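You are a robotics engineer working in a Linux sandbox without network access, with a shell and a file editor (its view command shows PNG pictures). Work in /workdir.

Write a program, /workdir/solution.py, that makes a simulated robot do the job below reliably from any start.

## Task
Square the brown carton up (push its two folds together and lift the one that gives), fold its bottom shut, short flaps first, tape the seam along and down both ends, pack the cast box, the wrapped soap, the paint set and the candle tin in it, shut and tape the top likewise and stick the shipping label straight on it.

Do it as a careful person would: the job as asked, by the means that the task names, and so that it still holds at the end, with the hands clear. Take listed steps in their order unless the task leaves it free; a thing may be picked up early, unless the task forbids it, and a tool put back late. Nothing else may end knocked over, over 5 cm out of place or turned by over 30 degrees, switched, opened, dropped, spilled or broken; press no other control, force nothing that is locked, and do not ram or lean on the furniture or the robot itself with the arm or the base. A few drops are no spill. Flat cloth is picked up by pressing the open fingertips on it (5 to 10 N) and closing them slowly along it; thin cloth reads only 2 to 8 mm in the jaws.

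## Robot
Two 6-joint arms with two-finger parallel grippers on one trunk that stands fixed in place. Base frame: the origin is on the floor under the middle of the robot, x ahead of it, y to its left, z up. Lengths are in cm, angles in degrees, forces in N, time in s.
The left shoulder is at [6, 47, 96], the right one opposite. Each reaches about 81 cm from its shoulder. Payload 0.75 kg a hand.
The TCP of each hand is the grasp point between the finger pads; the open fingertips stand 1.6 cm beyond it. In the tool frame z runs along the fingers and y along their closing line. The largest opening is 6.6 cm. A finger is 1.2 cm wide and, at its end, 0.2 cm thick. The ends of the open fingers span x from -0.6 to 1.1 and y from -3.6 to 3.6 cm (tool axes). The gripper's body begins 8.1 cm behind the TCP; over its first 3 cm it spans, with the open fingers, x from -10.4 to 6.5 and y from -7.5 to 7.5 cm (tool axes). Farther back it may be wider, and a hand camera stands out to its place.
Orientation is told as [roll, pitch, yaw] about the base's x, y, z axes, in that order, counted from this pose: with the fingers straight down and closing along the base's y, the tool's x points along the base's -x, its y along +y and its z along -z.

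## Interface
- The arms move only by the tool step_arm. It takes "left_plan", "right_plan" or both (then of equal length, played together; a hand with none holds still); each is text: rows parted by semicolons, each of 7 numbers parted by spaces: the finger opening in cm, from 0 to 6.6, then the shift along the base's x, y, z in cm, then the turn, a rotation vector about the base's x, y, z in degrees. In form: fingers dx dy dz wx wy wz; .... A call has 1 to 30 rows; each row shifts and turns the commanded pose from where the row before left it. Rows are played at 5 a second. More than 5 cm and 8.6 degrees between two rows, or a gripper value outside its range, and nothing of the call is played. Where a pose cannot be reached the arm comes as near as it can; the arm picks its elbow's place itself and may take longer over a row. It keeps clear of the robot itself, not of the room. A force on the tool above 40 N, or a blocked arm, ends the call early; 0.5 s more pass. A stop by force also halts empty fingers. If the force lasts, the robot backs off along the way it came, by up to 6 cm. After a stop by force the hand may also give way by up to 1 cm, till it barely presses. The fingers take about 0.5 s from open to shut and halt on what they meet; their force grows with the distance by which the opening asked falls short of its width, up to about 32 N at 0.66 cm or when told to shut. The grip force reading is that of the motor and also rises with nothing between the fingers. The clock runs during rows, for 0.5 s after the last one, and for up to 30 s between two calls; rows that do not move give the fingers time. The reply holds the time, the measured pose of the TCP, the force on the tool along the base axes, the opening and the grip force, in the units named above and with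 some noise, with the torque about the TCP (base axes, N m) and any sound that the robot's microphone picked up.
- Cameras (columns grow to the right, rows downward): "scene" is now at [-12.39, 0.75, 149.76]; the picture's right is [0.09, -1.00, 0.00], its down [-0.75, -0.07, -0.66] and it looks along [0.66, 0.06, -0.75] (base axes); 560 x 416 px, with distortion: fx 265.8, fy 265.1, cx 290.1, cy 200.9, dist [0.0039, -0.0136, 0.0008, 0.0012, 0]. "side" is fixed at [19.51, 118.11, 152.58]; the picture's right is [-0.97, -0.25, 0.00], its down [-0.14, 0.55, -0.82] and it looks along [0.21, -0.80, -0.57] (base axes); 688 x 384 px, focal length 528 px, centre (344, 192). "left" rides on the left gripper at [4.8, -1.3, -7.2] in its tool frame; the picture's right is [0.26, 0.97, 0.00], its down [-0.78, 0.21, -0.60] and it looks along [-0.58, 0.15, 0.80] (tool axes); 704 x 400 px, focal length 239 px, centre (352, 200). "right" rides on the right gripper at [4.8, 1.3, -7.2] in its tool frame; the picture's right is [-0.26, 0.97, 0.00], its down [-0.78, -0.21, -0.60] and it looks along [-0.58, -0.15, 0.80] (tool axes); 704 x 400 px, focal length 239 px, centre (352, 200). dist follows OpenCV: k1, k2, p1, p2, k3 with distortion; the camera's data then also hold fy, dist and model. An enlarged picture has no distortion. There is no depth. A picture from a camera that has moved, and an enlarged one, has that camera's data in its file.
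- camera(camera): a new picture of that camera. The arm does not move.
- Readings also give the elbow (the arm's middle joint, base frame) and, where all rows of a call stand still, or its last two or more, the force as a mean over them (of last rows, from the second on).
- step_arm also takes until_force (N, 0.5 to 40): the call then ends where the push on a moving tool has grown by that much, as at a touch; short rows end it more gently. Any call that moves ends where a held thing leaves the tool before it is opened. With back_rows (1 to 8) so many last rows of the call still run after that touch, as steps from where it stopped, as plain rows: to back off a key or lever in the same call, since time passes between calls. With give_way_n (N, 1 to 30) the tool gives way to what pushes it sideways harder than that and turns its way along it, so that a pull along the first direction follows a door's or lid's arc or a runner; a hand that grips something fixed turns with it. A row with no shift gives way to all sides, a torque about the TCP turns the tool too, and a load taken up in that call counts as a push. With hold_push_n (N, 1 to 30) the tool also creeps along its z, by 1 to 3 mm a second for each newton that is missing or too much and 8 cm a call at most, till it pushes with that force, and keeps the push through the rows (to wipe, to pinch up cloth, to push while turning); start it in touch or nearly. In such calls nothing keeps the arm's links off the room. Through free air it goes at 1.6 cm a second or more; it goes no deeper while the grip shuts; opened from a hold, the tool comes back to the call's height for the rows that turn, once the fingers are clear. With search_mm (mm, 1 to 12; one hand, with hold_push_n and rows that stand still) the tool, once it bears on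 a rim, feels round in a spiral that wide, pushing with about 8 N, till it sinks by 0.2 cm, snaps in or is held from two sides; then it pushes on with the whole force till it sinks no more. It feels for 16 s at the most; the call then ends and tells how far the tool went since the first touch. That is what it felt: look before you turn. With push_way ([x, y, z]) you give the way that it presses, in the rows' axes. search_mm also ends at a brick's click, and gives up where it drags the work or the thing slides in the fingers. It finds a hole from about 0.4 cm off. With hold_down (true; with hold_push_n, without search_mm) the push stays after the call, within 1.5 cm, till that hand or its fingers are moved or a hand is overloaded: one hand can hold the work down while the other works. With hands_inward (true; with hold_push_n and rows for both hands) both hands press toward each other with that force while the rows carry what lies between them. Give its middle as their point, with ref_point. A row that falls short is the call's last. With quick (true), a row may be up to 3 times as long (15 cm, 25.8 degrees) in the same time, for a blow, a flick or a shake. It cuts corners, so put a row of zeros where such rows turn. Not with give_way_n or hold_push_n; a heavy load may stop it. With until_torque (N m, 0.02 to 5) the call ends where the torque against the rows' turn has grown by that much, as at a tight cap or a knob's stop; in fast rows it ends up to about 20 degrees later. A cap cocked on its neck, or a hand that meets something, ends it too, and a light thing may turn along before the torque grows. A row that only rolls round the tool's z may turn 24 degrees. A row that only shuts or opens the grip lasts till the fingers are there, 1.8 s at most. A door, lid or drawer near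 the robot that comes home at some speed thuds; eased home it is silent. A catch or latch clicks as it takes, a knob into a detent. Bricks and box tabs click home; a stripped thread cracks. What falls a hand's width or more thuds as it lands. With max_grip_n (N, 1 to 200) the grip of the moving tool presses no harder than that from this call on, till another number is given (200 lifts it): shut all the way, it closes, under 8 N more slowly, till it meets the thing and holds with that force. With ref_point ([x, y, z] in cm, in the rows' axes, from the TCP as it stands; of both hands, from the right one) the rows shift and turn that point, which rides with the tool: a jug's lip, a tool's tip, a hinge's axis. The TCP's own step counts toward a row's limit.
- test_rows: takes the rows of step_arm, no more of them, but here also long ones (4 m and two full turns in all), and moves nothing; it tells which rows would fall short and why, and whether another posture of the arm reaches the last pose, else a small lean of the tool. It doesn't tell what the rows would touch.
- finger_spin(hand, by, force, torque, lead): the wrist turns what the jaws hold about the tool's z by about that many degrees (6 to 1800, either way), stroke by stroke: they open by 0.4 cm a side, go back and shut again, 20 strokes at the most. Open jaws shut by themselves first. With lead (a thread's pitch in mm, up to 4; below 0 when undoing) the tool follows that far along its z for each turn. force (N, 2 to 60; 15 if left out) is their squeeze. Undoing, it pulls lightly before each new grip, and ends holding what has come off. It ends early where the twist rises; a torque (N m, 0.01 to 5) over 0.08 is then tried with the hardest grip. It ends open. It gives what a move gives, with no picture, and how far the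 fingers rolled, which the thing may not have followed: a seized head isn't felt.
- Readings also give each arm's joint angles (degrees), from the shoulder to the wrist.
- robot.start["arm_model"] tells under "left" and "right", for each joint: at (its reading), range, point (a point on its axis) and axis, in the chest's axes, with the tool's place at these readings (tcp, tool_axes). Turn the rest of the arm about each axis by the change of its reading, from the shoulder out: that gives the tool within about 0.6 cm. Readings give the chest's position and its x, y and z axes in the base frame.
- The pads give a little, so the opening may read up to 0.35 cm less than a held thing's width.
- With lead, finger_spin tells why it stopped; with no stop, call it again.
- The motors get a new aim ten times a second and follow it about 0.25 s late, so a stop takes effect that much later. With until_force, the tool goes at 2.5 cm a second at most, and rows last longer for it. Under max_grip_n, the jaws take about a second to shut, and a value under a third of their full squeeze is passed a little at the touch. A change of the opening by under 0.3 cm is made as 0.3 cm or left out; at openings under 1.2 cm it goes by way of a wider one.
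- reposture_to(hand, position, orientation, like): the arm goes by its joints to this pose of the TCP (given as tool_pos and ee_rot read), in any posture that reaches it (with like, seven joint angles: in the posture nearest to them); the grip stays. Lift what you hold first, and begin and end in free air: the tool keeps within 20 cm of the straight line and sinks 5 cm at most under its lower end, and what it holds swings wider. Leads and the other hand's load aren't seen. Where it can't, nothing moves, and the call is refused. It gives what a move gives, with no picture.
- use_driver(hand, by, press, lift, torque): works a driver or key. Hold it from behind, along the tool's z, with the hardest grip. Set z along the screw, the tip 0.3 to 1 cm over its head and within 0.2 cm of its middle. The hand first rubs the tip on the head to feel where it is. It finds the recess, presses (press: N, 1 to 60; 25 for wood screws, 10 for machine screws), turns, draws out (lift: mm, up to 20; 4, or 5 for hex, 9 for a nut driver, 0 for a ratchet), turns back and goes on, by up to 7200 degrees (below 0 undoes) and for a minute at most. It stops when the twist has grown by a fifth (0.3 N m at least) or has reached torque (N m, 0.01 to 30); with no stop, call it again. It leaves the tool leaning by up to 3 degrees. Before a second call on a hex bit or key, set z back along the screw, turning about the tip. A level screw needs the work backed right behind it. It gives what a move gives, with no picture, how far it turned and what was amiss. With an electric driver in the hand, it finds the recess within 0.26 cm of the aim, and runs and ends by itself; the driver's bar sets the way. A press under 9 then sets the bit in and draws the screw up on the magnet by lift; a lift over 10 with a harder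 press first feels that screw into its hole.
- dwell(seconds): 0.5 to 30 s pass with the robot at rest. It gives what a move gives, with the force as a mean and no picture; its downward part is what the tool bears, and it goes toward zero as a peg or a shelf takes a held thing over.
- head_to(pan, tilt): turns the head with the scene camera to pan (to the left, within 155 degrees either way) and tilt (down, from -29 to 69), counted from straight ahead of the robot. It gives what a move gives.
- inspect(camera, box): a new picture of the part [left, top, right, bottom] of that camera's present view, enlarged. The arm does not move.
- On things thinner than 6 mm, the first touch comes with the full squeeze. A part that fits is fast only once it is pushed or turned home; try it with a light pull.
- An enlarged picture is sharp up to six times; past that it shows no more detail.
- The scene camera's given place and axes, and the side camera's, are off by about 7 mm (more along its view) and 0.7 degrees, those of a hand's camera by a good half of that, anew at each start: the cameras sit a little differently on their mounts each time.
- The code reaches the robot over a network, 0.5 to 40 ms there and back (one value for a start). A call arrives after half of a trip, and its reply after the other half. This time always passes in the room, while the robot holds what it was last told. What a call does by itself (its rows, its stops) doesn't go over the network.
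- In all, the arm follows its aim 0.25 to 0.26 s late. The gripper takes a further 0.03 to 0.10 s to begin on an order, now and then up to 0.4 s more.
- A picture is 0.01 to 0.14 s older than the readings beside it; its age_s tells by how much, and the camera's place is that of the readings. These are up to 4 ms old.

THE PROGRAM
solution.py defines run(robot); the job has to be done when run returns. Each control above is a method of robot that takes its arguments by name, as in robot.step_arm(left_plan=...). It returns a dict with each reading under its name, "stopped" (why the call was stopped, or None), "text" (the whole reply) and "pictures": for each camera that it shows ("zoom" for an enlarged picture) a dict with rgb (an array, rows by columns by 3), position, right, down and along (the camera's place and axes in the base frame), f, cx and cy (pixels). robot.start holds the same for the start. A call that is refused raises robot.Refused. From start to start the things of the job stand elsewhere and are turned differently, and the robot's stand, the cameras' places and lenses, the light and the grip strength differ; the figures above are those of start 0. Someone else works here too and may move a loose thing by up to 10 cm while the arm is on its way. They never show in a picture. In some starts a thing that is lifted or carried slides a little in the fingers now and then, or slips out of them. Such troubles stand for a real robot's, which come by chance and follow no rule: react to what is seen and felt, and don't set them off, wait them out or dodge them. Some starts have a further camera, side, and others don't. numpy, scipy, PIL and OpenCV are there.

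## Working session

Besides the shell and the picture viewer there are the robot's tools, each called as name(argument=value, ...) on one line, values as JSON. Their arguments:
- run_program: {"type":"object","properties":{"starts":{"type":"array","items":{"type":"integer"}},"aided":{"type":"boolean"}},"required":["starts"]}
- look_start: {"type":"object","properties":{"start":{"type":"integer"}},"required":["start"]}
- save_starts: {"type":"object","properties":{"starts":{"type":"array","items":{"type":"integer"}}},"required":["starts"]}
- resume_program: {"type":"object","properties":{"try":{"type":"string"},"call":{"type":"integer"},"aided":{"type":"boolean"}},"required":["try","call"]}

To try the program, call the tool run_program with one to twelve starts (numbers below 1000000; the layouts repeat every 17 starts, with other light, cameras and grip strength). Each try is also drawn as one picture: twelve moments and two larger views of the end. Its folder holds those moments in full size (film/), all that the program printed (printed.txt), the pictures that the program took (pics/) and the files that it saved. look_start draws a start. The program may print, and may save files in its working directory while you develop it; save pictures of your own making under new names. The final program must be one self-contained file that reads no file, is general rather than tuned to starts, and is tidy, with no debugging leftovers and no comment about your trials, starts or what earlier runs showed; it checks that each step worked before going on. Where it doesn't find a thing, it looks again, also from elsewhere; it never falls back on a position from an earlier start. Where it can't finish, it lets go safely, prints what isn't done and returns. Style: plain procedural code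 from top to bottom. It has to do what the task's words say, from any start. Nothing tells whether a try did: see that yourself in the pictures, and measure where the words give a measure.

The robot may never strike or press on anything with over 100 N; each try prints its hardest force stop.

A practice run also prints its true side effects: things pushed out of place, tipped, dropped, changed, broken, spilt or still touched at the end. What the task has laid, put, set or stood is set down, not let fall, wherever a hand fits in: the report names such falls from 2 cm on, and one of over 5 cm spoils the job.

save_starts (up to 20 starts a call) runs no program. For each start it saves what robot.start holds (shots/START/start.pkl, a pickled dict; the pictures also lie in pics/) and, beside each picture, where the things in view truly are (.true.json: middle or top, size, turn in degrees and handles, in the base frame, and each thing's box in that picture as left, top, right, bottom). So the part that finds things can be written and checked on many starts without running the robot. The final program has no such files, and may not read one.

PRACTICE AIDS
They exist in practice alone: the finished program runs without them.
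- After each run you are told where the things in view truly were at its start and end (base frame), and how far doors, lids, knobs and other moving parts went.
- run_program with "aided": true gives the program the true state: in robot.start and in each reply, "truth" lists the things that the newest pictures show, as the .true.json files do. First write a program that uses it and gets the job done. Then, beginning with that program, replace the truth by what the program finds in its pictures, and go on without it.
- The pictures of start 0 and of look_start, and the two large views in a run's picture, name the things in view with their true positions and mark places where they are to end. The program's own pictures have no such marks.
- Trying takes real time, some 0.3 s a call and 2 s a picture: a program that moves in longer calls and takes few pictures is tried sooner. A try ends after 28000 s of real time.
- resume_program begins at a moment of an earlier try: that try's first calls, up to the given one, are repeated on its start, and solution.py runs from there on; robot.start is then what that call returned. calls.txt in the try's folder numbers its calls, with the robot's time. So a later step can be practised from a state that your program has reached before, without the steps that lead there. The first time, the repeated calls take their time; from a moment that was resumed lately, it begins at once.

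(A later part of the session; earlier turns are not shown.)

View /workdir/v/a.png

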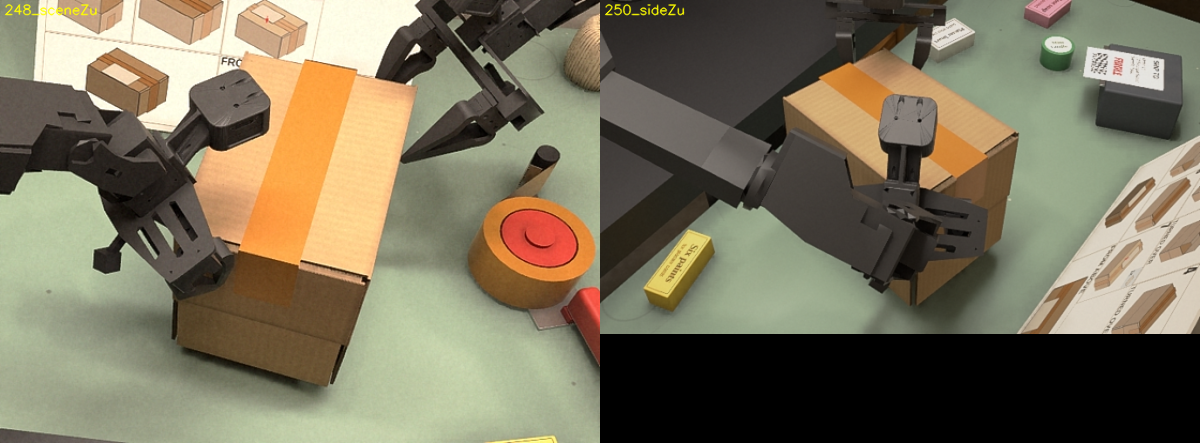

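```bash
cd /workdir; ls; ls dev runs | head -100
```

```text
dev
mont.py
pics
runs
shots
show
solution.py
start0
v
dev:
__pycache__
dry.py
kin.py
layouts.py
lib.py
quiet.txt
reach2.py
sysid.py
sysid2.py
tp.py

runs:
002_start5
003_start5
004_start5
005_start5
006_start5
007_start5
008_start5
009_start5
010_start5
011_start5
012_start11
013_start11
014_start5
015_start5
016_start5
017_start11
018_start11
019_start11
020_start11
021_start11
022_start11
023_start11
024_start11
025_start11
026_start11
027_start11
028_start11
029_start11
030_start11
031_start11
032_start11
033_start11
034_start11
035_start11
036_start11
037_start11
038_start11
039_start11
040_start11
041_start11
042_start11
043_start11
044_start11
045_start11
046_start11
047_start11
048_start11
```

```bash
cd /workdir; cat dev/lib.py; cat dev/kin.py; cat dev/tp.py; cat show; cat dev/dry.py
```

```text
import numpy as np, pickle, cv2, os, json, time
from kin import *
np.set_printoptions(precision=2,suppress=True,linewidth=170)
H=('left','right')
class G: pass
g=G()
def log(*a):
    with open('log.txt','a') as f: print(*a,file=f)
def init(robot,state=None):
    g.robot=robot; g.r=robot.start; g.n=0; g.hist=[]; g.truth={}
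    g.cmd={h:pose(h) for h in H}; g.w={h:6.6 if g.r[h+'_width']>6.4 else 0. for h in H}
    if state:
        run,n=state; S=pickle.load(open(f'/workdir/runs/{run}/hist.pkl','rb'))
        e=[e for e in S if e['n']<=n][-1]; g.cmd=e['cmd']; g.w=e['w']; g.n=n; g.hist=[e for e in S if e['n']<=n]
    note(g.r)
def note(r):
    for t in r.get('truth',[]): g.truth[t['name']]=dict(t,t=r.get('clock',g.r['clock']))
def call(name,**kw):
    r=getattr(g.robot,name)(**kw)
    if name!='test_rows': g.n+=1
    note(r)
    if 'left_tool_pos' in r: g.r=r
    g.hist.append(dict(n=g.n,name=name,kw=kw,r={k:v for k,v in r.items() if k!='pictures'},cmd=dict(g.cmd),w=dict(g.w)))
    return r
def save():
    pickle.dump(g.hist,open('hist.pkl','wb'))
def pose(h): return np.array(g.r[h+'_tool_pos'],float),rpy(g.r[h+'_ee_rot'])
def force(h): return np.array(g.r[h+'_force'],float)
def interp(a,b,t): return a[0]+(b[0]-a[0])*t, rv(vr(b[1]@a[1].T)*t)@a[1]
def nsteps(a,b,cm,deg): return max(1,int(np.ceil(max(np.linalg.norm(b[0]-a[0])/cm,np.linalg.norm(vr(b[1]@a[1].T))/deg)-1e-6)))
def play(paths,widths=None,**kw):
    """paths: hand -> list of absolute (p,R), one per row"""
    n=max(len(v) for v in paths.values())
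    for h in paths: paths[h]=list(paths[h])+[paths[h][-1]]*(n-len(paths[h]))
    for h,w in (widths or {}).items(): g.w[h]=w
    k=int(np.ceil(n/30)); m=int(np.ceil(n/k))
    for i in range(0,n,m):
        plans={}
        for h,path in paths.items():
            rows=[];p,R=g.cmd[h]
            for p2,R2 in path[i:i+m]:
                d=np.round(p2-p,3); w=np.round(vr(R2@R.T),3); p=p+d; R=rv(w)@R
                rows.append(' '.join('%.3f'%v for v in (g.w[h],*d,*w)))
            plans[h+'_plan']='; '.join(rows); g.cmd[h]=(p,R)
        r=call('step_arm',**plans,**kw)
        extra=[l for l in r['text'].split('\n') if not l.startswith(('left_','right_','clock','chest','head','left joints','right joints','stops so far','stopped in'))]
        if r['stopped'] or extra: log('   !',g.n,(r['stopped'] or '')[:95],extra or '')
        if r['stopped']:
            for h in paths: g.cmd[h]=aim(h)
            g.hist[-1]['cmd']=dict(g.cmd)
            return r
    return r
KP=None
def aim(h):
    if KP is None: return pose(h)
    q=q6(g.r,h); tau=jac(h,q).T@np.r_[g.r[h+'_force'],g.r[h+'_torque']]
    p,R=pose(h); d=jac(h,q)@(-tau/KP)
    return p+d[:3]*100, rv(np.degrees(d[3:]))@R
def go(left=None,right=None,cm=3.,deg=7.,widths=None,**kw):
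    """straight lines through waypoints (p,R); R None keeps it"""
    W={h:([v] if isinstance(v,tuple) else list(v)) for h,v in (('left',left),('right',right)) if v is not None}
    n=max(len(v) for v in W.values()); paths={h:[] for h in W}; cur={h:g.cmd[h] for h in W}
    for i in range(n):
        nxt={}
        for h in W:
            p,R=W[h][min(i,len(W[h])-1)]
            nxt[h]=(cur[h][0] if p is None else np.array(p,float),cur[h][1] if R is None else R)
        k=max(nsteps(cur[h],nxt[h],cm,deg) for h in W)
        for h in W: paths[h]+=[interp(cur[h],nxt[h],(j+1)/k) for j in range(k)]
        cur=nxt
    return play(paths,widths,**kw)
def by(h,d,**kw): return go(**{h:(g.cmd[h][0]+np.array(d,float),None)},**kw)
def grip(h,w,rows=1,**kw): return play({h:[g.cmd[h]]*rows},{h:w},**kw)
def repose(h,p,R,flip=False):
    q=ik(h,p,R,flip)
    r=call('reposture_to',hand=h,position=[float(v) for v in p],orientation=[float(v) for v in to_rpy(R)],like=[float(v) for v in np.insert(q,2,0)])
    g.cmd[h]=(np.array(p,float),R); g.hist[-1]['cmd']=dict(g.cmd)
    if r['stopped']: log('   !',r['stopped'])
    return r
def st(tag,hs=H,full=False):
    for h in hs:
        p,R=pose(h)
        log(f"{g.n:3d} {tag:8s} {h[0]} tip",(p+R@TIP).round(1),'err',(p-g.cmd[h][0]).round(1),'F',force(h).round(0),'w',g.r[h+'_width'],*(['rerr',vr(R@g.cmd[h][1].T).round(1),'T',np.array(g.r[h+'_torque']),'q',q6(g.r,h).round(0)] if full else []))
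def proj(c,P):
    d=np.atleast_2d(P)-c['position']; z=d@c['along']; x=d@c['right']/z; y=d@c['down']/z
    if 'dist' in c:
        k1,k2,p1,p2,k3=c['dist']; r2=x*x+y*y; k=1+k1*r2+k2*r2**2+k3*r2**3
        x,y=x*k+2*p1*x*y+p2*(r2+2*x*x),y*k+p1*(r2+2*y*y)+2*p2*x*y
    return np.column_stack([c['cx']+c['f']*x,c['cy']+c.get('fy',c['f'])*y])
def keep(c,name):
    os.makedirs('my',exist_ok=True); b=f'my/{g.n:03d}_{name}'
    cv2.imwrite(b+'.png',c['rgb'][:,:,::-1]); pickle.dump(dict({k:v for k,v in c.items() if k!='rgb'},r={k:v for k,v in g.r.items() if k!='pictures'},truth=dict(g.truth)),open(b+'.pkl','wb'))
def cam(name,tag=''):
    c=call('camera',camera=name)['pictures'][name]; g.__dict__['c_'+name]=c; keep(c,name+tag); return c
def zoom(name,P,rad,tag=''):
    c=g.__dict__.get('c_'+name) if name in('scene','side') else None
    if c is None: c=g.robot.start['pictures'].get(name) if name in('scene','side') else None
    if c is None: c=cam(name)
    g.__dict__['c_'+name]=c
    u,v=proj(c,np.array(P,float))[0]; Hh,Ww=c['rgb'].shape[:2]
    b=min(c['f']*rad/((np.array(P)-c['position'])@c['along']),Hh/2-1); a=b*Ww/Hh
    u=np.clip(u,a,Ww-a); v=np.clip(v,b,Hh-b)
    z=call('inspect',camera=name,box=[int(u-a),int(v-b),int(u+a),int(v+b)])['pictures']['zoom']; keep(z,name+'Z'+tag); return z
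def carton(tag=''):
    T=g.truth; now=g.r['clock']; s=[]
    for n,t in T.items():
        if n.startswith('brown carton ') and 'now' in t and t['t']>=now-0.6:
            s.append(''.join(w[0] if w!='back' else 'k' for w in n.split()[2:])+'=%.0f'%t['now'])
    b=T.get('brown carton')
    log(f'{g.n:3d} {tag:8s}',' '.join(sorted(s,key=lambda x:(x[1],x[0]))),'| body',(b['centre'],b['yaw'],b['tilt']) if b and b['t']>=now-0.6 else None)
TIP=np.array([0.25,0,1.6])
def at(P,R,off=TIP): return (np.array(P,float)-R@off,R)
def tip(h,off=TIP): p,R=pose(h); return p+R@off
def ctip(h,off=TIP): p,R=g.cmd[h]; return p+R@off
def lean(az,el,roll=0):
    """fingers point to azimuth az, el degrees below level; hand camera underneath at roll 0"""
    return rz(az)@ry(el-90)@R0@rz(roll)
def look(tag,P=None,rad=22):
    if P is not None: zoom('scene',P,rad,tag); zoom('side',P,rad,tag)
    else: cam('scene',tag); cam('side',tag)
    carton(tag)
def touch(h,d,n=4,cm=0.3,**kw):
    r=by(h,d,cm=cm,until_force=n,**kw); return bool(r['stopped'])
def settle(hs,n=1):
    for _ in range(n):
        tg={h:g.cmd[h] for h in hs}
        play({h:[(2*tg[h][0]-pose(h)[0],tg[h][1])] for h in hs})
def frame0():
    t=g.truth['brown carton inside']; a=t['yaw']+90; Rc=rz(a); c=np.array(t['top'],float)+Rc@[4.2,0,0]; c[2]=74
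    return c,a,Rc
def loadpic(b):
    if b.endswith('.png'): b=b[:-4]
    c=pickle.load(open(b+'.pkl','rb')) if os.path.exists(b+'.pkl') else {k:(np.array(v) if isinstance(v,list) else v) for k,v in json.load(open(b+'.json')).items()}
    c['rgb']=cv2.imread(b+'.png')[:,:,::-1].copy(); return c
def ray(c,uv):
    uv=np.atleast_2d(uv).astype(float); xy=(uv-[c['cx'],c['cy']])/[c['f'],c.get('fy',c['f'])]
    if 'dist' in c: xy=cv2.undistortPoints(xy[:,None],np.eye(3),np.array(c['dist'],float))[:,0]
    return xy[:,:1]*c['right']+xy[:,1:]*c['down']+c['along']
def onz(c,uv,z):
    d=ray(c,uv); return c['position']+d*((z-c['position'][2])/d[:,2])[:,None]
def thing(n):
    t=g.truth.get(n); log(f'{g.n:3d}',n,t and (t['centre'],t['yaw'],t['tilt'],t.get('handles'),t['foot_top_z'],'age %.1f'%(g.r['clock']-t['t'])))
def fine(h,P,n=2):
    """bring the measured TCP to P"""
    for _ in range(n):
        e=np.array(P)-pose(h)[0]
        if np.abs(e).max()>0.15: by(h,e)
from scipy.optimize import least_squares
GH=np.array([-9.36,-1.66,0]); ROL=np.array([14.15,-5.05,0.1])
def gunpose(R_guess):
    t=g.truth['red tape gun']; c=np.array(t['centre'],float); hd=np.array(t['handles'][0],float)-c
    def f(w):
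        R=rv(w)@R_guess; A=np.abs(R[2])@[15.35,6.25,2.9]
        return np.r_[(R@GH-hd)/0.06,(np.degrees(np.arccos(np.clip(R[2,2],-1,1)))-t['tilt'])/0.4,(A-(t['foot_top_z'][1]-t['foot_top_z'][0])/2)/0.15,w/30]
    return c,rv(least_squares(f,np.zeros(3)).x)@R_guess
def gun(tag,h='right',pic=True):
    if pic: cam('scene',tag)
    p,R=pose(h); c,Rg=gunpose(R@g.Rrel); g.Rrel=R.T@Rg; g.prel=R.T@(c-p)
    log(f'{g.n:3d} {tag:7s} roller',(c+Rg@ROL).round(1),'gx',Rg[:,0].round(2),'rel',vr(g.Rrel@R0).round(0),(g.Rrel.T@-g.prel).round(1),'err',(p-g.cmd[h][0]).round(1),'F',force(h).round(0),'T',np.array(g.r[h+'_torque']),'w',g.r[h+'_width'])
    return c,Rg
def gunR(az,lean):
    """gun travelling toward azimuth az, handle leaning forward by lean"""
    return rz(az)@ry(lean)@np.column_stack([[0,0,-1],[-1,0,0],[0,1,0]])
def gunat(P,Rg):
    R=Rg@g.Rrel.T; return (np.array(P,float)-Rg@ROL-R@g.prel,R)

# ---- motion layer v2: backlash compensation, re-anchoring in free air
PLAY=np.array([0.2,0.82,0.5,0,0,0])
def init(robot,state=None):
    g.robot=robot; g.r=robot.start; g.n=0; g.hist=[]; g.truth={}
    g.cmd={h:pose(h) for h in H}; g.aim=dict(g.cmd); g.lag={h:np.zeros(6) for h in H}; g.w={h:6.6 if g.r[h+'_width']>6.4 else 0. for h in H}; g.keep={}
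    if state:
        run,n=state; S=pickle.load(open(f'/workdir/runs/{run}/hist.pkl','rb'))
        g.hist=[e for e in S if e['n']<=n]; e=g.hist[-1]; g.cmd=dict(e['cmd']); g.w=dict(e['w']); g.n=n
        g.aim=dict(e.get('aim',e['cmd'])); g.lag=dict(e.get('lag',g.lag)); g.keep=dict(e.get('keep',{}))
        for e in g.hist: note(e['r'])
        for k,v in g.keep.items(): setattr(g,k,v)
    note(g.r)
def stamp(): g.hist[-1].update(cmd=dict(g.cmd),aim=dict(g.aim),lag=dict(g.lag),w=dict(g.w),keep={k:getattr(g,k) for k in ('Rrel','prel','K') if hasattr(g,k)})
_call=call
def call(name,**kw):
    if g.hist: stamp()
    r=_call(name,**kw); stamp(); return r
def anchor(h):
    g.cmd[h]=pose(h); q=ik(h,*g.cmd[h]); g.aim[h]=g.cmd[h] if q is None else fk(h,q+g.lag[h])
def play(paths,widths=None,**kw):
    n=max(len(v) for v in paths.values())
    for h in paths: paths[h]=list(paths[h])+[paths[h][-1]]*(n-len(paths[h]))
    for h,w in (widths or {}).items(): g.w[h]=w
    k=int(np.ceil(n/30)); m=int(np.ceil(n/k))
    for i in range(0,n,m):
        plans={}; new={}
        for h,path in paths.items():
            rows=[];p,R=g.aim[h]; q0=ik(h,*g.cmd[h]); lag=g.lag[h]
            for P in path[i:i+m]:
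                q=ik(h,*P)
                if q is None: log('   ?? no ik',h,P[0]); p2,R2=P
                else:
                    if q0 is not None: lag=np.clip(lag+np.clip(8*(q-q0),-PLAY,PLAY),-PLAY,PLAY)
                    p2,R2=fk(h,q+lag)
                q0=q
                d=np.round(p2-p,3); w=np.round(vr(R2@R.T),3); p=p+d; R=rv(w)@R
                rows.append(' '.join('%.3f'%v for v in (g.w[h],*d,*w)))
            plans[h+'_plan']='; '.join(rows); new[h]=(P,(p,R),lag)
        r=call('step_arm',**plans,**kw)
        for h in new: g.cmd[h],g.aim[h],g.lag[h]=new[h]
        extra=[l[:170] for l in r['text'].split('\n') if not l.startswith(('left_','right_','clock','chest','head','left joints','right joints','stops so far','stopped in'))]
        if r['stopped'] or extra: log('   !',g.n,(r['stopped'] or '')[:80],extra or '')
        if r['stopped']:
            for h in paths: g.lag[h]=np.zeros(6); anchor(h)
            stamp(); return r
        stamp()
    return r
_go=go
def go(left=None,right=None,cm=3.,deg=6.,free=True,**kw):
    for h,v in (('left',left),('right',right)):
        if v is not None and (free is True or free==h): anchor(h)
    return _go(left,right,cm=cm,deg=deg,**kw)
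def push(**kw): return go(free=False,**kw)
def by(h,d,**kw): return go(**{h:(g.cmd[h][0]+np.array(d,float),g.cmd[h][1])},free=False,**kw)
def cpose():
    """carton frame from truth: origin mid of tube, columns: long axis (to left wall), front->back, bottom->top"""
    T=g.truth; t=T['brown carton inside']; b=T['brown carton']
    return b['centre'],b['yaw'],b['tilt'],t['top']
def cframe():
    """upright or upside-down carton from truth: centre of the walls, azimuth of the left wall's outward normal"""
    T=g.truth; t=T['brown carton inside']; b=T['brown carton']; f=np.array(b['centre'],float); d=np.array(t['top'][:2])-f[:2]
    yaw=b['yaw']; n=np.array([np.cos(np.radians(yaw+90)),np.sin(np.radians(yaw+90))]); n*=np.sign(n@d)
    c=np.r_[f[:2]+7.65*n,f[2]]; log('   frame',c,yaw,b['tilt']); return c,yaw
def repose(h,p,R,flip=False):
    q=ik(h,p,R,flip)
    r=call('reposture_to',hand=h,position=[float(v) for v in p],orientation=[float(v) for v in to_rpy(R)],like=[float(v) for v in np.insert(q,2,0)])
    g.lag[h]=np.zeros(6); anchor(h); stamp()
    if r['stopped']: log('   !',r['stopped'])
    return r
def swing(h,P,step=6,flip=False,**kw):
    anchor(h); q0=q6(g.r,h); q1=ik(h,*P,flip); n=int(np.ceil(np.abs(q1-q0).max()/step*1.5))
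    W=[fk(h,q0+(q1-q0)*t) for t in np.linspace(0,1,n+1)[1:]]
    return go(**{h:W},cm=3.5,deg=6.5,**kw)
import numpy as np
from scipy.spatial.transform import Rotation as Rot
SH={'left':np.array([6.,47,96]),'right':np.array([6.,-47,96])}
SG={'left':-1.,'right':1.}
LIM=np.array([[-175,175],[-104,70],[2,178],[-175,175],[-105,126],[-175,175.]])
R0=np.diag([-1.,1,-1])
def rx(a): a=np.radians(a);c,s=np.cos(a),np.sin(a);return np.array([[1,0,0],[0,c,-s],[0,s,c]])
def ry(a): a=np.radians(a);c,s=np.cos(a),np.sin(a);return np.array([[c,0,s],[0,1,0],[-s,0,c]])
def rz(a): a=np.radians(a);c,s=np.cos(a),np.sin(a);return np.array([[c,-s,0],[s,c,0],[0,0,1]])
def rv(v): return Rot.from_rotvec(np.radians(v)).as_matrix()
def vr(R): return np.degrees(Rot.from_matrix(R).as_rotvec())
def rpy(e): return rz(e[2])@ry(e[1])@rx(e[0])@R0
def to_rpy(R): return Rot.from_matrix(R@R0.T).as_euler('xyz',degrees=True)
UA=np.array([5.955,0,30.0]); FA=30.0; HA=19.98
def fk(h,q,full=False):
    s=SG[h]; R1=rz(s*q[0]); R2=R1@ry(q[1]); e=SH[h]+R2@UA; R3=R2@ry(q[2]); w=e+R3[:,2]*FA
    R4=R3@rz(s*q[3]); R5=R4@ry(q[4]); R6=R5@rz(s*q[5]); p=w+R6[:,2]*HA
    if not full: return p,R6
    ax=np.array([[0,0,s],R1[:,1],R1[:,1],s*R3[:,2],R4[:,1],s*R6[:,2]]); pt=np.array([SH[h],SH[h],e,w,w,w])
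    return p,R6,ax,pt
def jac(h,q):
    p,R,ax,pt=fk(h,q,True)
    return np.vstack([np.cross(ax,(p-pt)/100).T,ax.T])
def ik(h,p,R,flip=False):
    s=SG[h]; w=np.asarray(p)-R[:,2]*HA-SH[h]; a=np.degrees(np.arctan2(w[1],w[0])); r=np.hypot(w[0],w[1]); d=np.hypot(r,w[2]); L=np.linalg.norm(UA)
    c=(d*d-L*L-FA*FA)/(2*L*FA)
    if abs(c)>1: return None
    b=np.arccos(c); up=np.degrees(np.arctan2(r,w[2])-np.arctan2(FA*np.sin(b),L+FA*np.cos(b))); off=np.degrees(np.arctan2(UA[0],UA[2]))
    q2=up-off; q3=np.degrees(b)+off
    M=(rz(a)@ry(q2+q3)).T@R
    q5=np.degrees(np.arccos(np.clip(M[2,2],-1,1))); q4=np.degrees(np.arctan2(M[1,2],M[0,2])); q6=np.degrees(np.arctan2(M[2,1],-M[2,0]))
    if flip: q5=-q5; q4=(q4+360)%360-180; q6=(q6+360)%360-180
    return np.array([s*a,q2,q3,s*q4,q5,s*q6])
def margin(q): return -1 if q is None else float(np.min(np.minimum(q-LIM[:,0],LIM[:,1]-q)))
def tool(z,y):
    z=np.array(z,float);z/=np.linalg.norm(z);y=np.array(y,float);y-=z*(y@z);y/=np.linalg.norm(y)
    return np.column_stack([np.cross(y,z),y,z])
def q6(r,h): return np.delete(np.array(r[h+'_joint angles'],float),2)
def ikn(h,p,R,q0):
    """the wrist branch nearest to q0"""
    a=ik(h,p,R)
    if a is None: return None
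    b=ik(h,p,R,True); return a if np.abs(a-q0)[3:].sum()<=np.abs(b-q0)[3:].sum() else b
from lib import *
def setup(c,A,piv=48,gx=-5.3):
    g.c=np.array(c,float); g.A=A; g.Rc=rz(A); g.Rrel=(rz(180)@R0).T@ry(piv); g.prel=-g.Rrel@np.array([gx,-1.72,-1.4])
def W(u,v,z): return g.c+g.Rc@[u,-v,z]
def G(u,z,l,t=0,d=0,v=0):
    P=gunat(W(u,v,z),rz(g.A+d)@rx(t)@gunR(0,l)); q=ik('right',*P)
    if q is None or margin(q)<2 or q[2]<25: log('REACH',u,z,l,q)
    return P
def rep(tag,pic=True):
    Rc,c=g.Rc,g.c
    if pic: cam('scene')
    p,R=pose('right'); cc,Rg=gunpose(R@g.Rrel); kin=p+R@g.prel+R@g.Rrel@ROL
    log(g.n,tag,'true',(Rc.T@(cc+Rg@ROL-c)).round(1),'kin',(Rc.T@(kin-c)).round(1),'lean %.0f'%np.degrees(np.arcsin(-Rg[:,0]@Rc[:,0])),'axis',np.degrees(np.arcsin((Rc.T@Rg[:,2])[[0,2]])).round(0),'dR',vr((R@g.Rrel).T@Rg).round(0),'T',(Rc.T@g.r['right_torque']).round(2),'w',g.r['right_width'])
#!/bin/bash
# show [cols] [width]: log + montage of the newest run
cd /workdir; R=$(ls -d runs/* | sort -V | tail -1); echo $R; cat $R/log.txt 2>/dev/null; grep -A30 Traceback $R/printed.txt
python3 -c "from PIL import Image; Image.new('RGB',(8,8)).save('v/a.png')"
F=$(ls $R/my/*${3}*.png 2>/dev/null); [ -n "$F" ] && python3 mont.py v/a.png ${1:-4} ${2:-480} $F; tail -1 $R/calls.txt; date +%H:%M
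"""dry run of a dev experiment: ideal robot, stale pictures"""
import sys,re,os,pickle,copy,runpy; sys.path.insert(0,'/workdir/dev')
from kin import *
src=open('/workdir/solution.py').read(); m=re.search(r"init\(robot,\('(\w+)',(\d+)\)",src)
S0=pickle.load(open('/workdir/shots/11/start.pkl','rb'))
r=dict(S0)
if m:
    for e in pickle.load(open(f'/workdir/runs/{m[1]}/hist.pkl','rb')):
        if e['n']<=int(m[2]): r.update(e['r'])
class F:
    Refused=ValueError
    def __init__(s): s.start=dict(r); s.r=dict(r,stopped=None,text='')
    def step_arm(s,**k):
        s.r=dict(s.r)
        for h in ('left','right'):
            if h+'_plan' in k:
                p=np.array(s.r[h+'_tool_pos'],float); R=rpy(s.r[h+'_ee_rot']); q0=q6(s.r,h)
                for row in k[h+'_plan'].split(';'):
                    v=np.array(row.split(),float); assert np.linalg.norm(v[1:4])<=5 and np.linalg.norm(v[4:])<=8.6,('row',h,v)
                    p=p+v[1:4]; R=rv(v[4:])@R; q=ikn(h,p,R,q0)
                    if q is None or margin(q)<0 or q[2]<24 or np.abs(q-q0).max()>60: print('BAD',s.n,h,p.round(1),None if q is None else q.round(0))
                    if q is not None: q0=q
                s.r[h+'_tool_pos']=p; s.r[h+'_ee_rot']=to_rpy(R); s.r[h+'_joint angles']=np.insert(q0,2,0); s.r[h+'_width']=v[0]
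        return s.r
    n=0
    def __getattr__(s,n):
        def f(**k):
            P=dict(S0['pictures']); P['zoom']=P['scene']; return dict(s.r,pictures=P)
        return f
os.makedirs('/tmp/dry',exist_ok=True); os.chdir('/tmp/dry'); os.system('rm -rf *')
runpy.run_path('/workdir/solution.py')['run'](F()); os.system("grep -i -E 'reach|no ik' log.txt | head -5"); print('dry ok')
```

```bash
cd /workdir; for r in 013 020 023 025; do echo "=== $r"; cat runs/${r}_start11/solution.py; done; echo == 048; cat runs/048_start11/solution.py; cat runs/048_start11/log.txt
```

```text
=== 013
import sys; sys.path.insert(0,'/workdir/dev')
from lib import *
def run(robot):
    init(robot,('012_start11',20))
    try: main()
    finally: save()
def main():
    RR=g.cmd['right'][1]; X=38.0; C=[36,8,80]
    def arc(t,r): return at([X,-5.7-r*np.cos(np.radians(t)),74.2+r*np.sin(np.radians(t))],RR)
    go(right=arc(115,13.3),cm=0.3); st('p'); carton()
    go(left=[(g.cmd['left'][0]+[0,3,1],None),(g.cmd['left'][0]+[0,10,7],None),(g.cmd['left'][0]+[0,15,20],None)],cm=1); st('loff',['right']); carton()
    for T in (125,135,145,155):
        go(right=[arc(t,13.5) for t in (T-5,T)],cm=0.7); st('arc%d'%T,['right']); carton()
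    look('',C); cam('scene')
    for T in (145,135,125,115,105,95,85):
        go(right=[arc(t,15.2) for t in (T+5,T)],cm=0.7); st('arc%d'%T,['right']); carton()
    by('right',[0,-6,2],cm=0.7); carton(); call('dwell',seconds=10); carton()
    look('',C); cam('scene')
=== 020
import sys; sys.path.insert(0,'/workdir/dev')
from lib import *
def run(robot):
    init(robot,('013_start11',42))
    try: main()
    finally: save()
def hands(P,a,el,d=11.1):
    R=lean(a,el); return dict(left=at(P+rz(a)@[0,d,0],R),right=at(P+rz(a)@[0,-d,0],R))
def main():
    C=np.array([37.6,9.2,81.85]); a=1; e0=36
    P=C+rz(a)@[-9.2,0,1.8]; back=-lean(a,e0)[:,2]
    go(left=([30,32,102],None),right=([30,-12,102],None),widths=dict(left=3.5,right=3.5))
    go(**hands(P+back*5+[0,0,10],a,e0)); go(**hands(P+back*5,a,e0))
    go(**hands(P,a,e0),cm=1); st('b')
    play({h:[g.cmd[h]]*2 for h in H},dict(left=0,right=0),max_grip_n=12)
    P1=np.array([35,0,97.5])
    W=[hands(P+(P1-P)*t+[0,0,7*np.sin(np.pi*t**0.8)],a,e0+88*t) for t in np.linspace(0.05,1,20)]
    push(**{h:[w[h] for w in W] for h in H},cm=1.5,deg=4); st('t',full=True); cam('scene'); carton()
    push(**hands(P1-[0,0,2.2],a,e0+88),cm=0.5); st('dn'); carton()
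    play({h:[g.cmd[h]]*2 for h in H},dict(left=3,right=3),max_grip_n=200)
    go(**hands(P1+[0,0,4],a,100),cm=1); look('e',P1-[0,0,9])
    c,yaw=cframe()
    Rc=rz(yaw+90); G=c+Rc@[-7.65,0,0]; G[2]=95.5
    go(left=([30,35,108],lean(0,70)),right=[(g.cmd['right'][0]+[0,0,3],None),at(G+[0,0,8],lean(yaw+90-90,90))]); st('pre',full=True)
    go(right=at(G,lean(yaw,90)),cm=1); grip('right',0,2); st('g',['right']); cam('scene'); carton()
    c1=np.array([39,-8,0.]); W=[]
    for t in np.linspace(0.05,1,20):
        A=yaw+90+t*(75-yaw-90); p=c+(c1-c)*t+rz(A)@[-7.65,0,0]; p[2]=95.6; W.append(at(p,lean(A-90,90)))
    push(right=W,cm=1,deg=4); st('yaw',['right'],1); carton()
    grip('right',3,2); by('right',[0,0,6]); look('y',[39,-8,88]); cframe()
=== 023
import sys; sys.path.insert(0,'/workdir/dev')
from lib import *
def run(robot):
    init(robot,('021_start11',85))
    try: main()
    finally: save()
def main():
    c=np.array([38.2,-8.1,0]); A=160; Rc=rz(A); W=lambda u,v,z:c+Rc@[u,v,z]
    RL=lean(A+90,76); RR=lean(A-90,76)
    def hands(u,z): return dict(left=at(W(u,1.5,z),RL),right=at(W(-u,-1.5,z),RR))
    go(**hands(9.5,97),widths=dict(left=6.6,right=6.6)); cam('scene'); carton()
    go(**hands(9.0,90),cm=1); st('a'); carton()
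    go(**hands(9.0,87.5),cm=1); st('b'); carton()
    for w,u in ((4.5,9.5),(3,10.2),(2,10.6),(1,10.7)):
        push(**hands(u,87.5),widths=dict(left=w,right=w),max_grip_n=20); call('dwell',seconds=0.5); st('w'); carton()
    look('f',W(0,0,92),16)
    def release():
        push(**hands(9,87.5),widths=dict(left=6.6,right=6.6),cm=0.5); go(**hands(9,96),cm=1.5); cam('scene'); carton('rel')
    release(); call('dwell',seconds=10); carton('10s')
    go(**hands(9.0,87.5),cm=1); push(**hands(10.7,87.5),widths=dict(left=1,right=1),cm=0.5); carton(); call('dwell',seconds=10); carton(); release()
    look('e',W(0,0,92),16); cframe()
=== 025
import sys; sys.path.insert(0,'/workdir/dev')
from lib import *
def run(robot):
    init(robot,('023_start11',112))
    try: main()
    finally: save()
def main():
    c=np.array([38.2,-8.3,0]); A=158; Rc=rz(A); W=lambda u,v,z:c+Rc@[u,-v,z]   # v to the left
    RL=lean(A+90,45); RR=lean(A-90,45); Z=91.2
    def arc(t,r=6.0):
        s,k=np.sin(np.radians(t)),np.cos(np.radians(t)); o=0.2+0.85*abs(np.sin(np.radians(t-45)))
        return 7.65-r*s+o*k, Z+r*k+o*s
    def hands(t):
        v,z=arc(t); return dict(left=at(W(0,v,z),RL),right=at(W(0,-v,z),RR))
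    go(left=at(W(9,1.5,101),g.cmd['left'][1]),right=at(W(-9,-1.5,101),g.cmd['right'][1]))
    go(left=[at(W(5,6,104),lean(A+90,60)),at(W(0,13,104),RL)],right=[at(W(-5,-6,104),lean(A-90,60)),at(W(0,-13,104),RR)],widths=dict(left=6.6,right=6.6))
    go(**hands(-25),cm=1.5,max_grip_n=200); st('pre'); cam('scene'); carton()
    t0=-25
    for T in (15,45,75,95,105):
        P=[hands(t) for t in range(t0+10,T+1,10)]; t0=T
        push(**{h:[p[h] for p in P] for h in H},cm=0.7); st('t%d'%T); carton()
    look('f',W(0,0,92),16)
    by('right',[0,0,-0.3]); st('pr'); carton()
    push(left=[hands(t)['left'] for t in range(90,-1,-10)],cm=1); st('off'); cam('scene'); carton(); cframe()
    RH=lean(A+180,55); w=3.2
    go(left=[at(W(2,12,102),RL),at(W(7.5,7,102),RH)],widths=dict(left=w))
    def hold(t):
        v,z=arc(t); return at(W(7.5,v-w/2,z),RH)
    go(left=hold(10),cm=1); st('h',['left'],1); cam('scene'); carton()
    t0=10
    for T in (50,80,100,110):
        push(left=[hold(t) for t in range(t0+10,T+1,10)],cm=0.7); t0=T; st('t%d'%T); carton()
    look('h',W(0,0,92),16)
    go(right=at(W(0,-8,Z+7),RR),cm=1); st('off'); look('e',W(0,0,92),16); cframe()
== 048
import sys; sys.path.insert(0,'/workdir/dev')
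from tp import *
def run(robot):
    init(robot,('045_start11',234))
    try: main()
    finally: save()
def main():
    c=np.array([40.28,-9.81]); A=165; Rc=rz(A)
    def s2(tag):
        cam('scene'); b=g.truth['brown carton']
        log(g.n,tag,*[(Rc.T@(tip(h)-np.r_[c,0])).round(1) for h in H],'F',*[(Rc.T@force(h)).round(0) for h in H],b['centre'],b['yaw'],b['tilt'])
    def trial(both,tag):
        go(**both(-3,100)); go(**both(-2,86),cm=2); push(**both(1.2,86),cm=0.5); s2(tag)
        for z in (88,90):
            push(**both(1.2,z),cm=0.5); s2('up')
        look('u',np.r_[c,86],20)
        push(**both(1.2,86),cm=0.5); push(**both(-2,86),cm=0.5); go(**both(-3,100)); s2('out')
    go(left=(pose('left')[0]+[0,3,14],None),right=(pose('right')[0]+[0,-3,14],None))
    def flat(d,z):
        return {h:at(np.r_[c,z]+Rc@[0,-s*(7.85-d),0],lean(A+90*s,45,180)) for h,s in (('left',1),('right',-1))}
    g.w=dict(left=6.6,right=6.6)
    cam('scene'); c,yaw=cframe(); c=c[:2]; A=yaw+180; Rc=rz(A)
    def vee(d,z):
        k=3.3+d
        return {h:at(np.r_[c,z]+Rc@[s*(11.3-k*0.707),-s*(7.85-k*0.707),0],lean(A+45+90*s,58 if s>0 else 45,0)) for h,s in (('left',1),('right',-1))}
    swing('left',vee(-3,100)['left']); swing('right',vee(-3,100)['right'])
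    trial(vee,'vee')
   frame [40.28 -9.81 86.4 ] -15.0 90
243 vee [ 9.1 -4.9 86.1] [-9.4  6.2 86.2] F [ 21. -17.   6.] [-19.   4.   1.] [38.9, -17.8, 86.4] -13.0 90
245 up [ 9.  -5.1 86.6] [-9.4  6.  87.8] F [10. -7. -5.] [-9.  6. -4.] [39.1, -17.7, 87.8] -13.0 93
247 up [ 8.9 -5.1 88.6] [-9.5  5.9 89.8] F [10. -8. -5.] [-9.  8. -2.] [39.1, -17.7, 89.8] -13.0 93
250 u        fbf=91 kbf=91 lbf=105 rbf=104 ltf=-0 rtf=0 kw=90 lw=90 rw=90 | body ([39.1, -17.7, 89.8], -13.0, 93)
254 out [ 10.5  -7.4 100.2] [-11.5   7.6  99.2] F [ 0. -0. -4.] [ 1.  0. -3.] [38.5, -17.2, 86.4] -14.0 90
```

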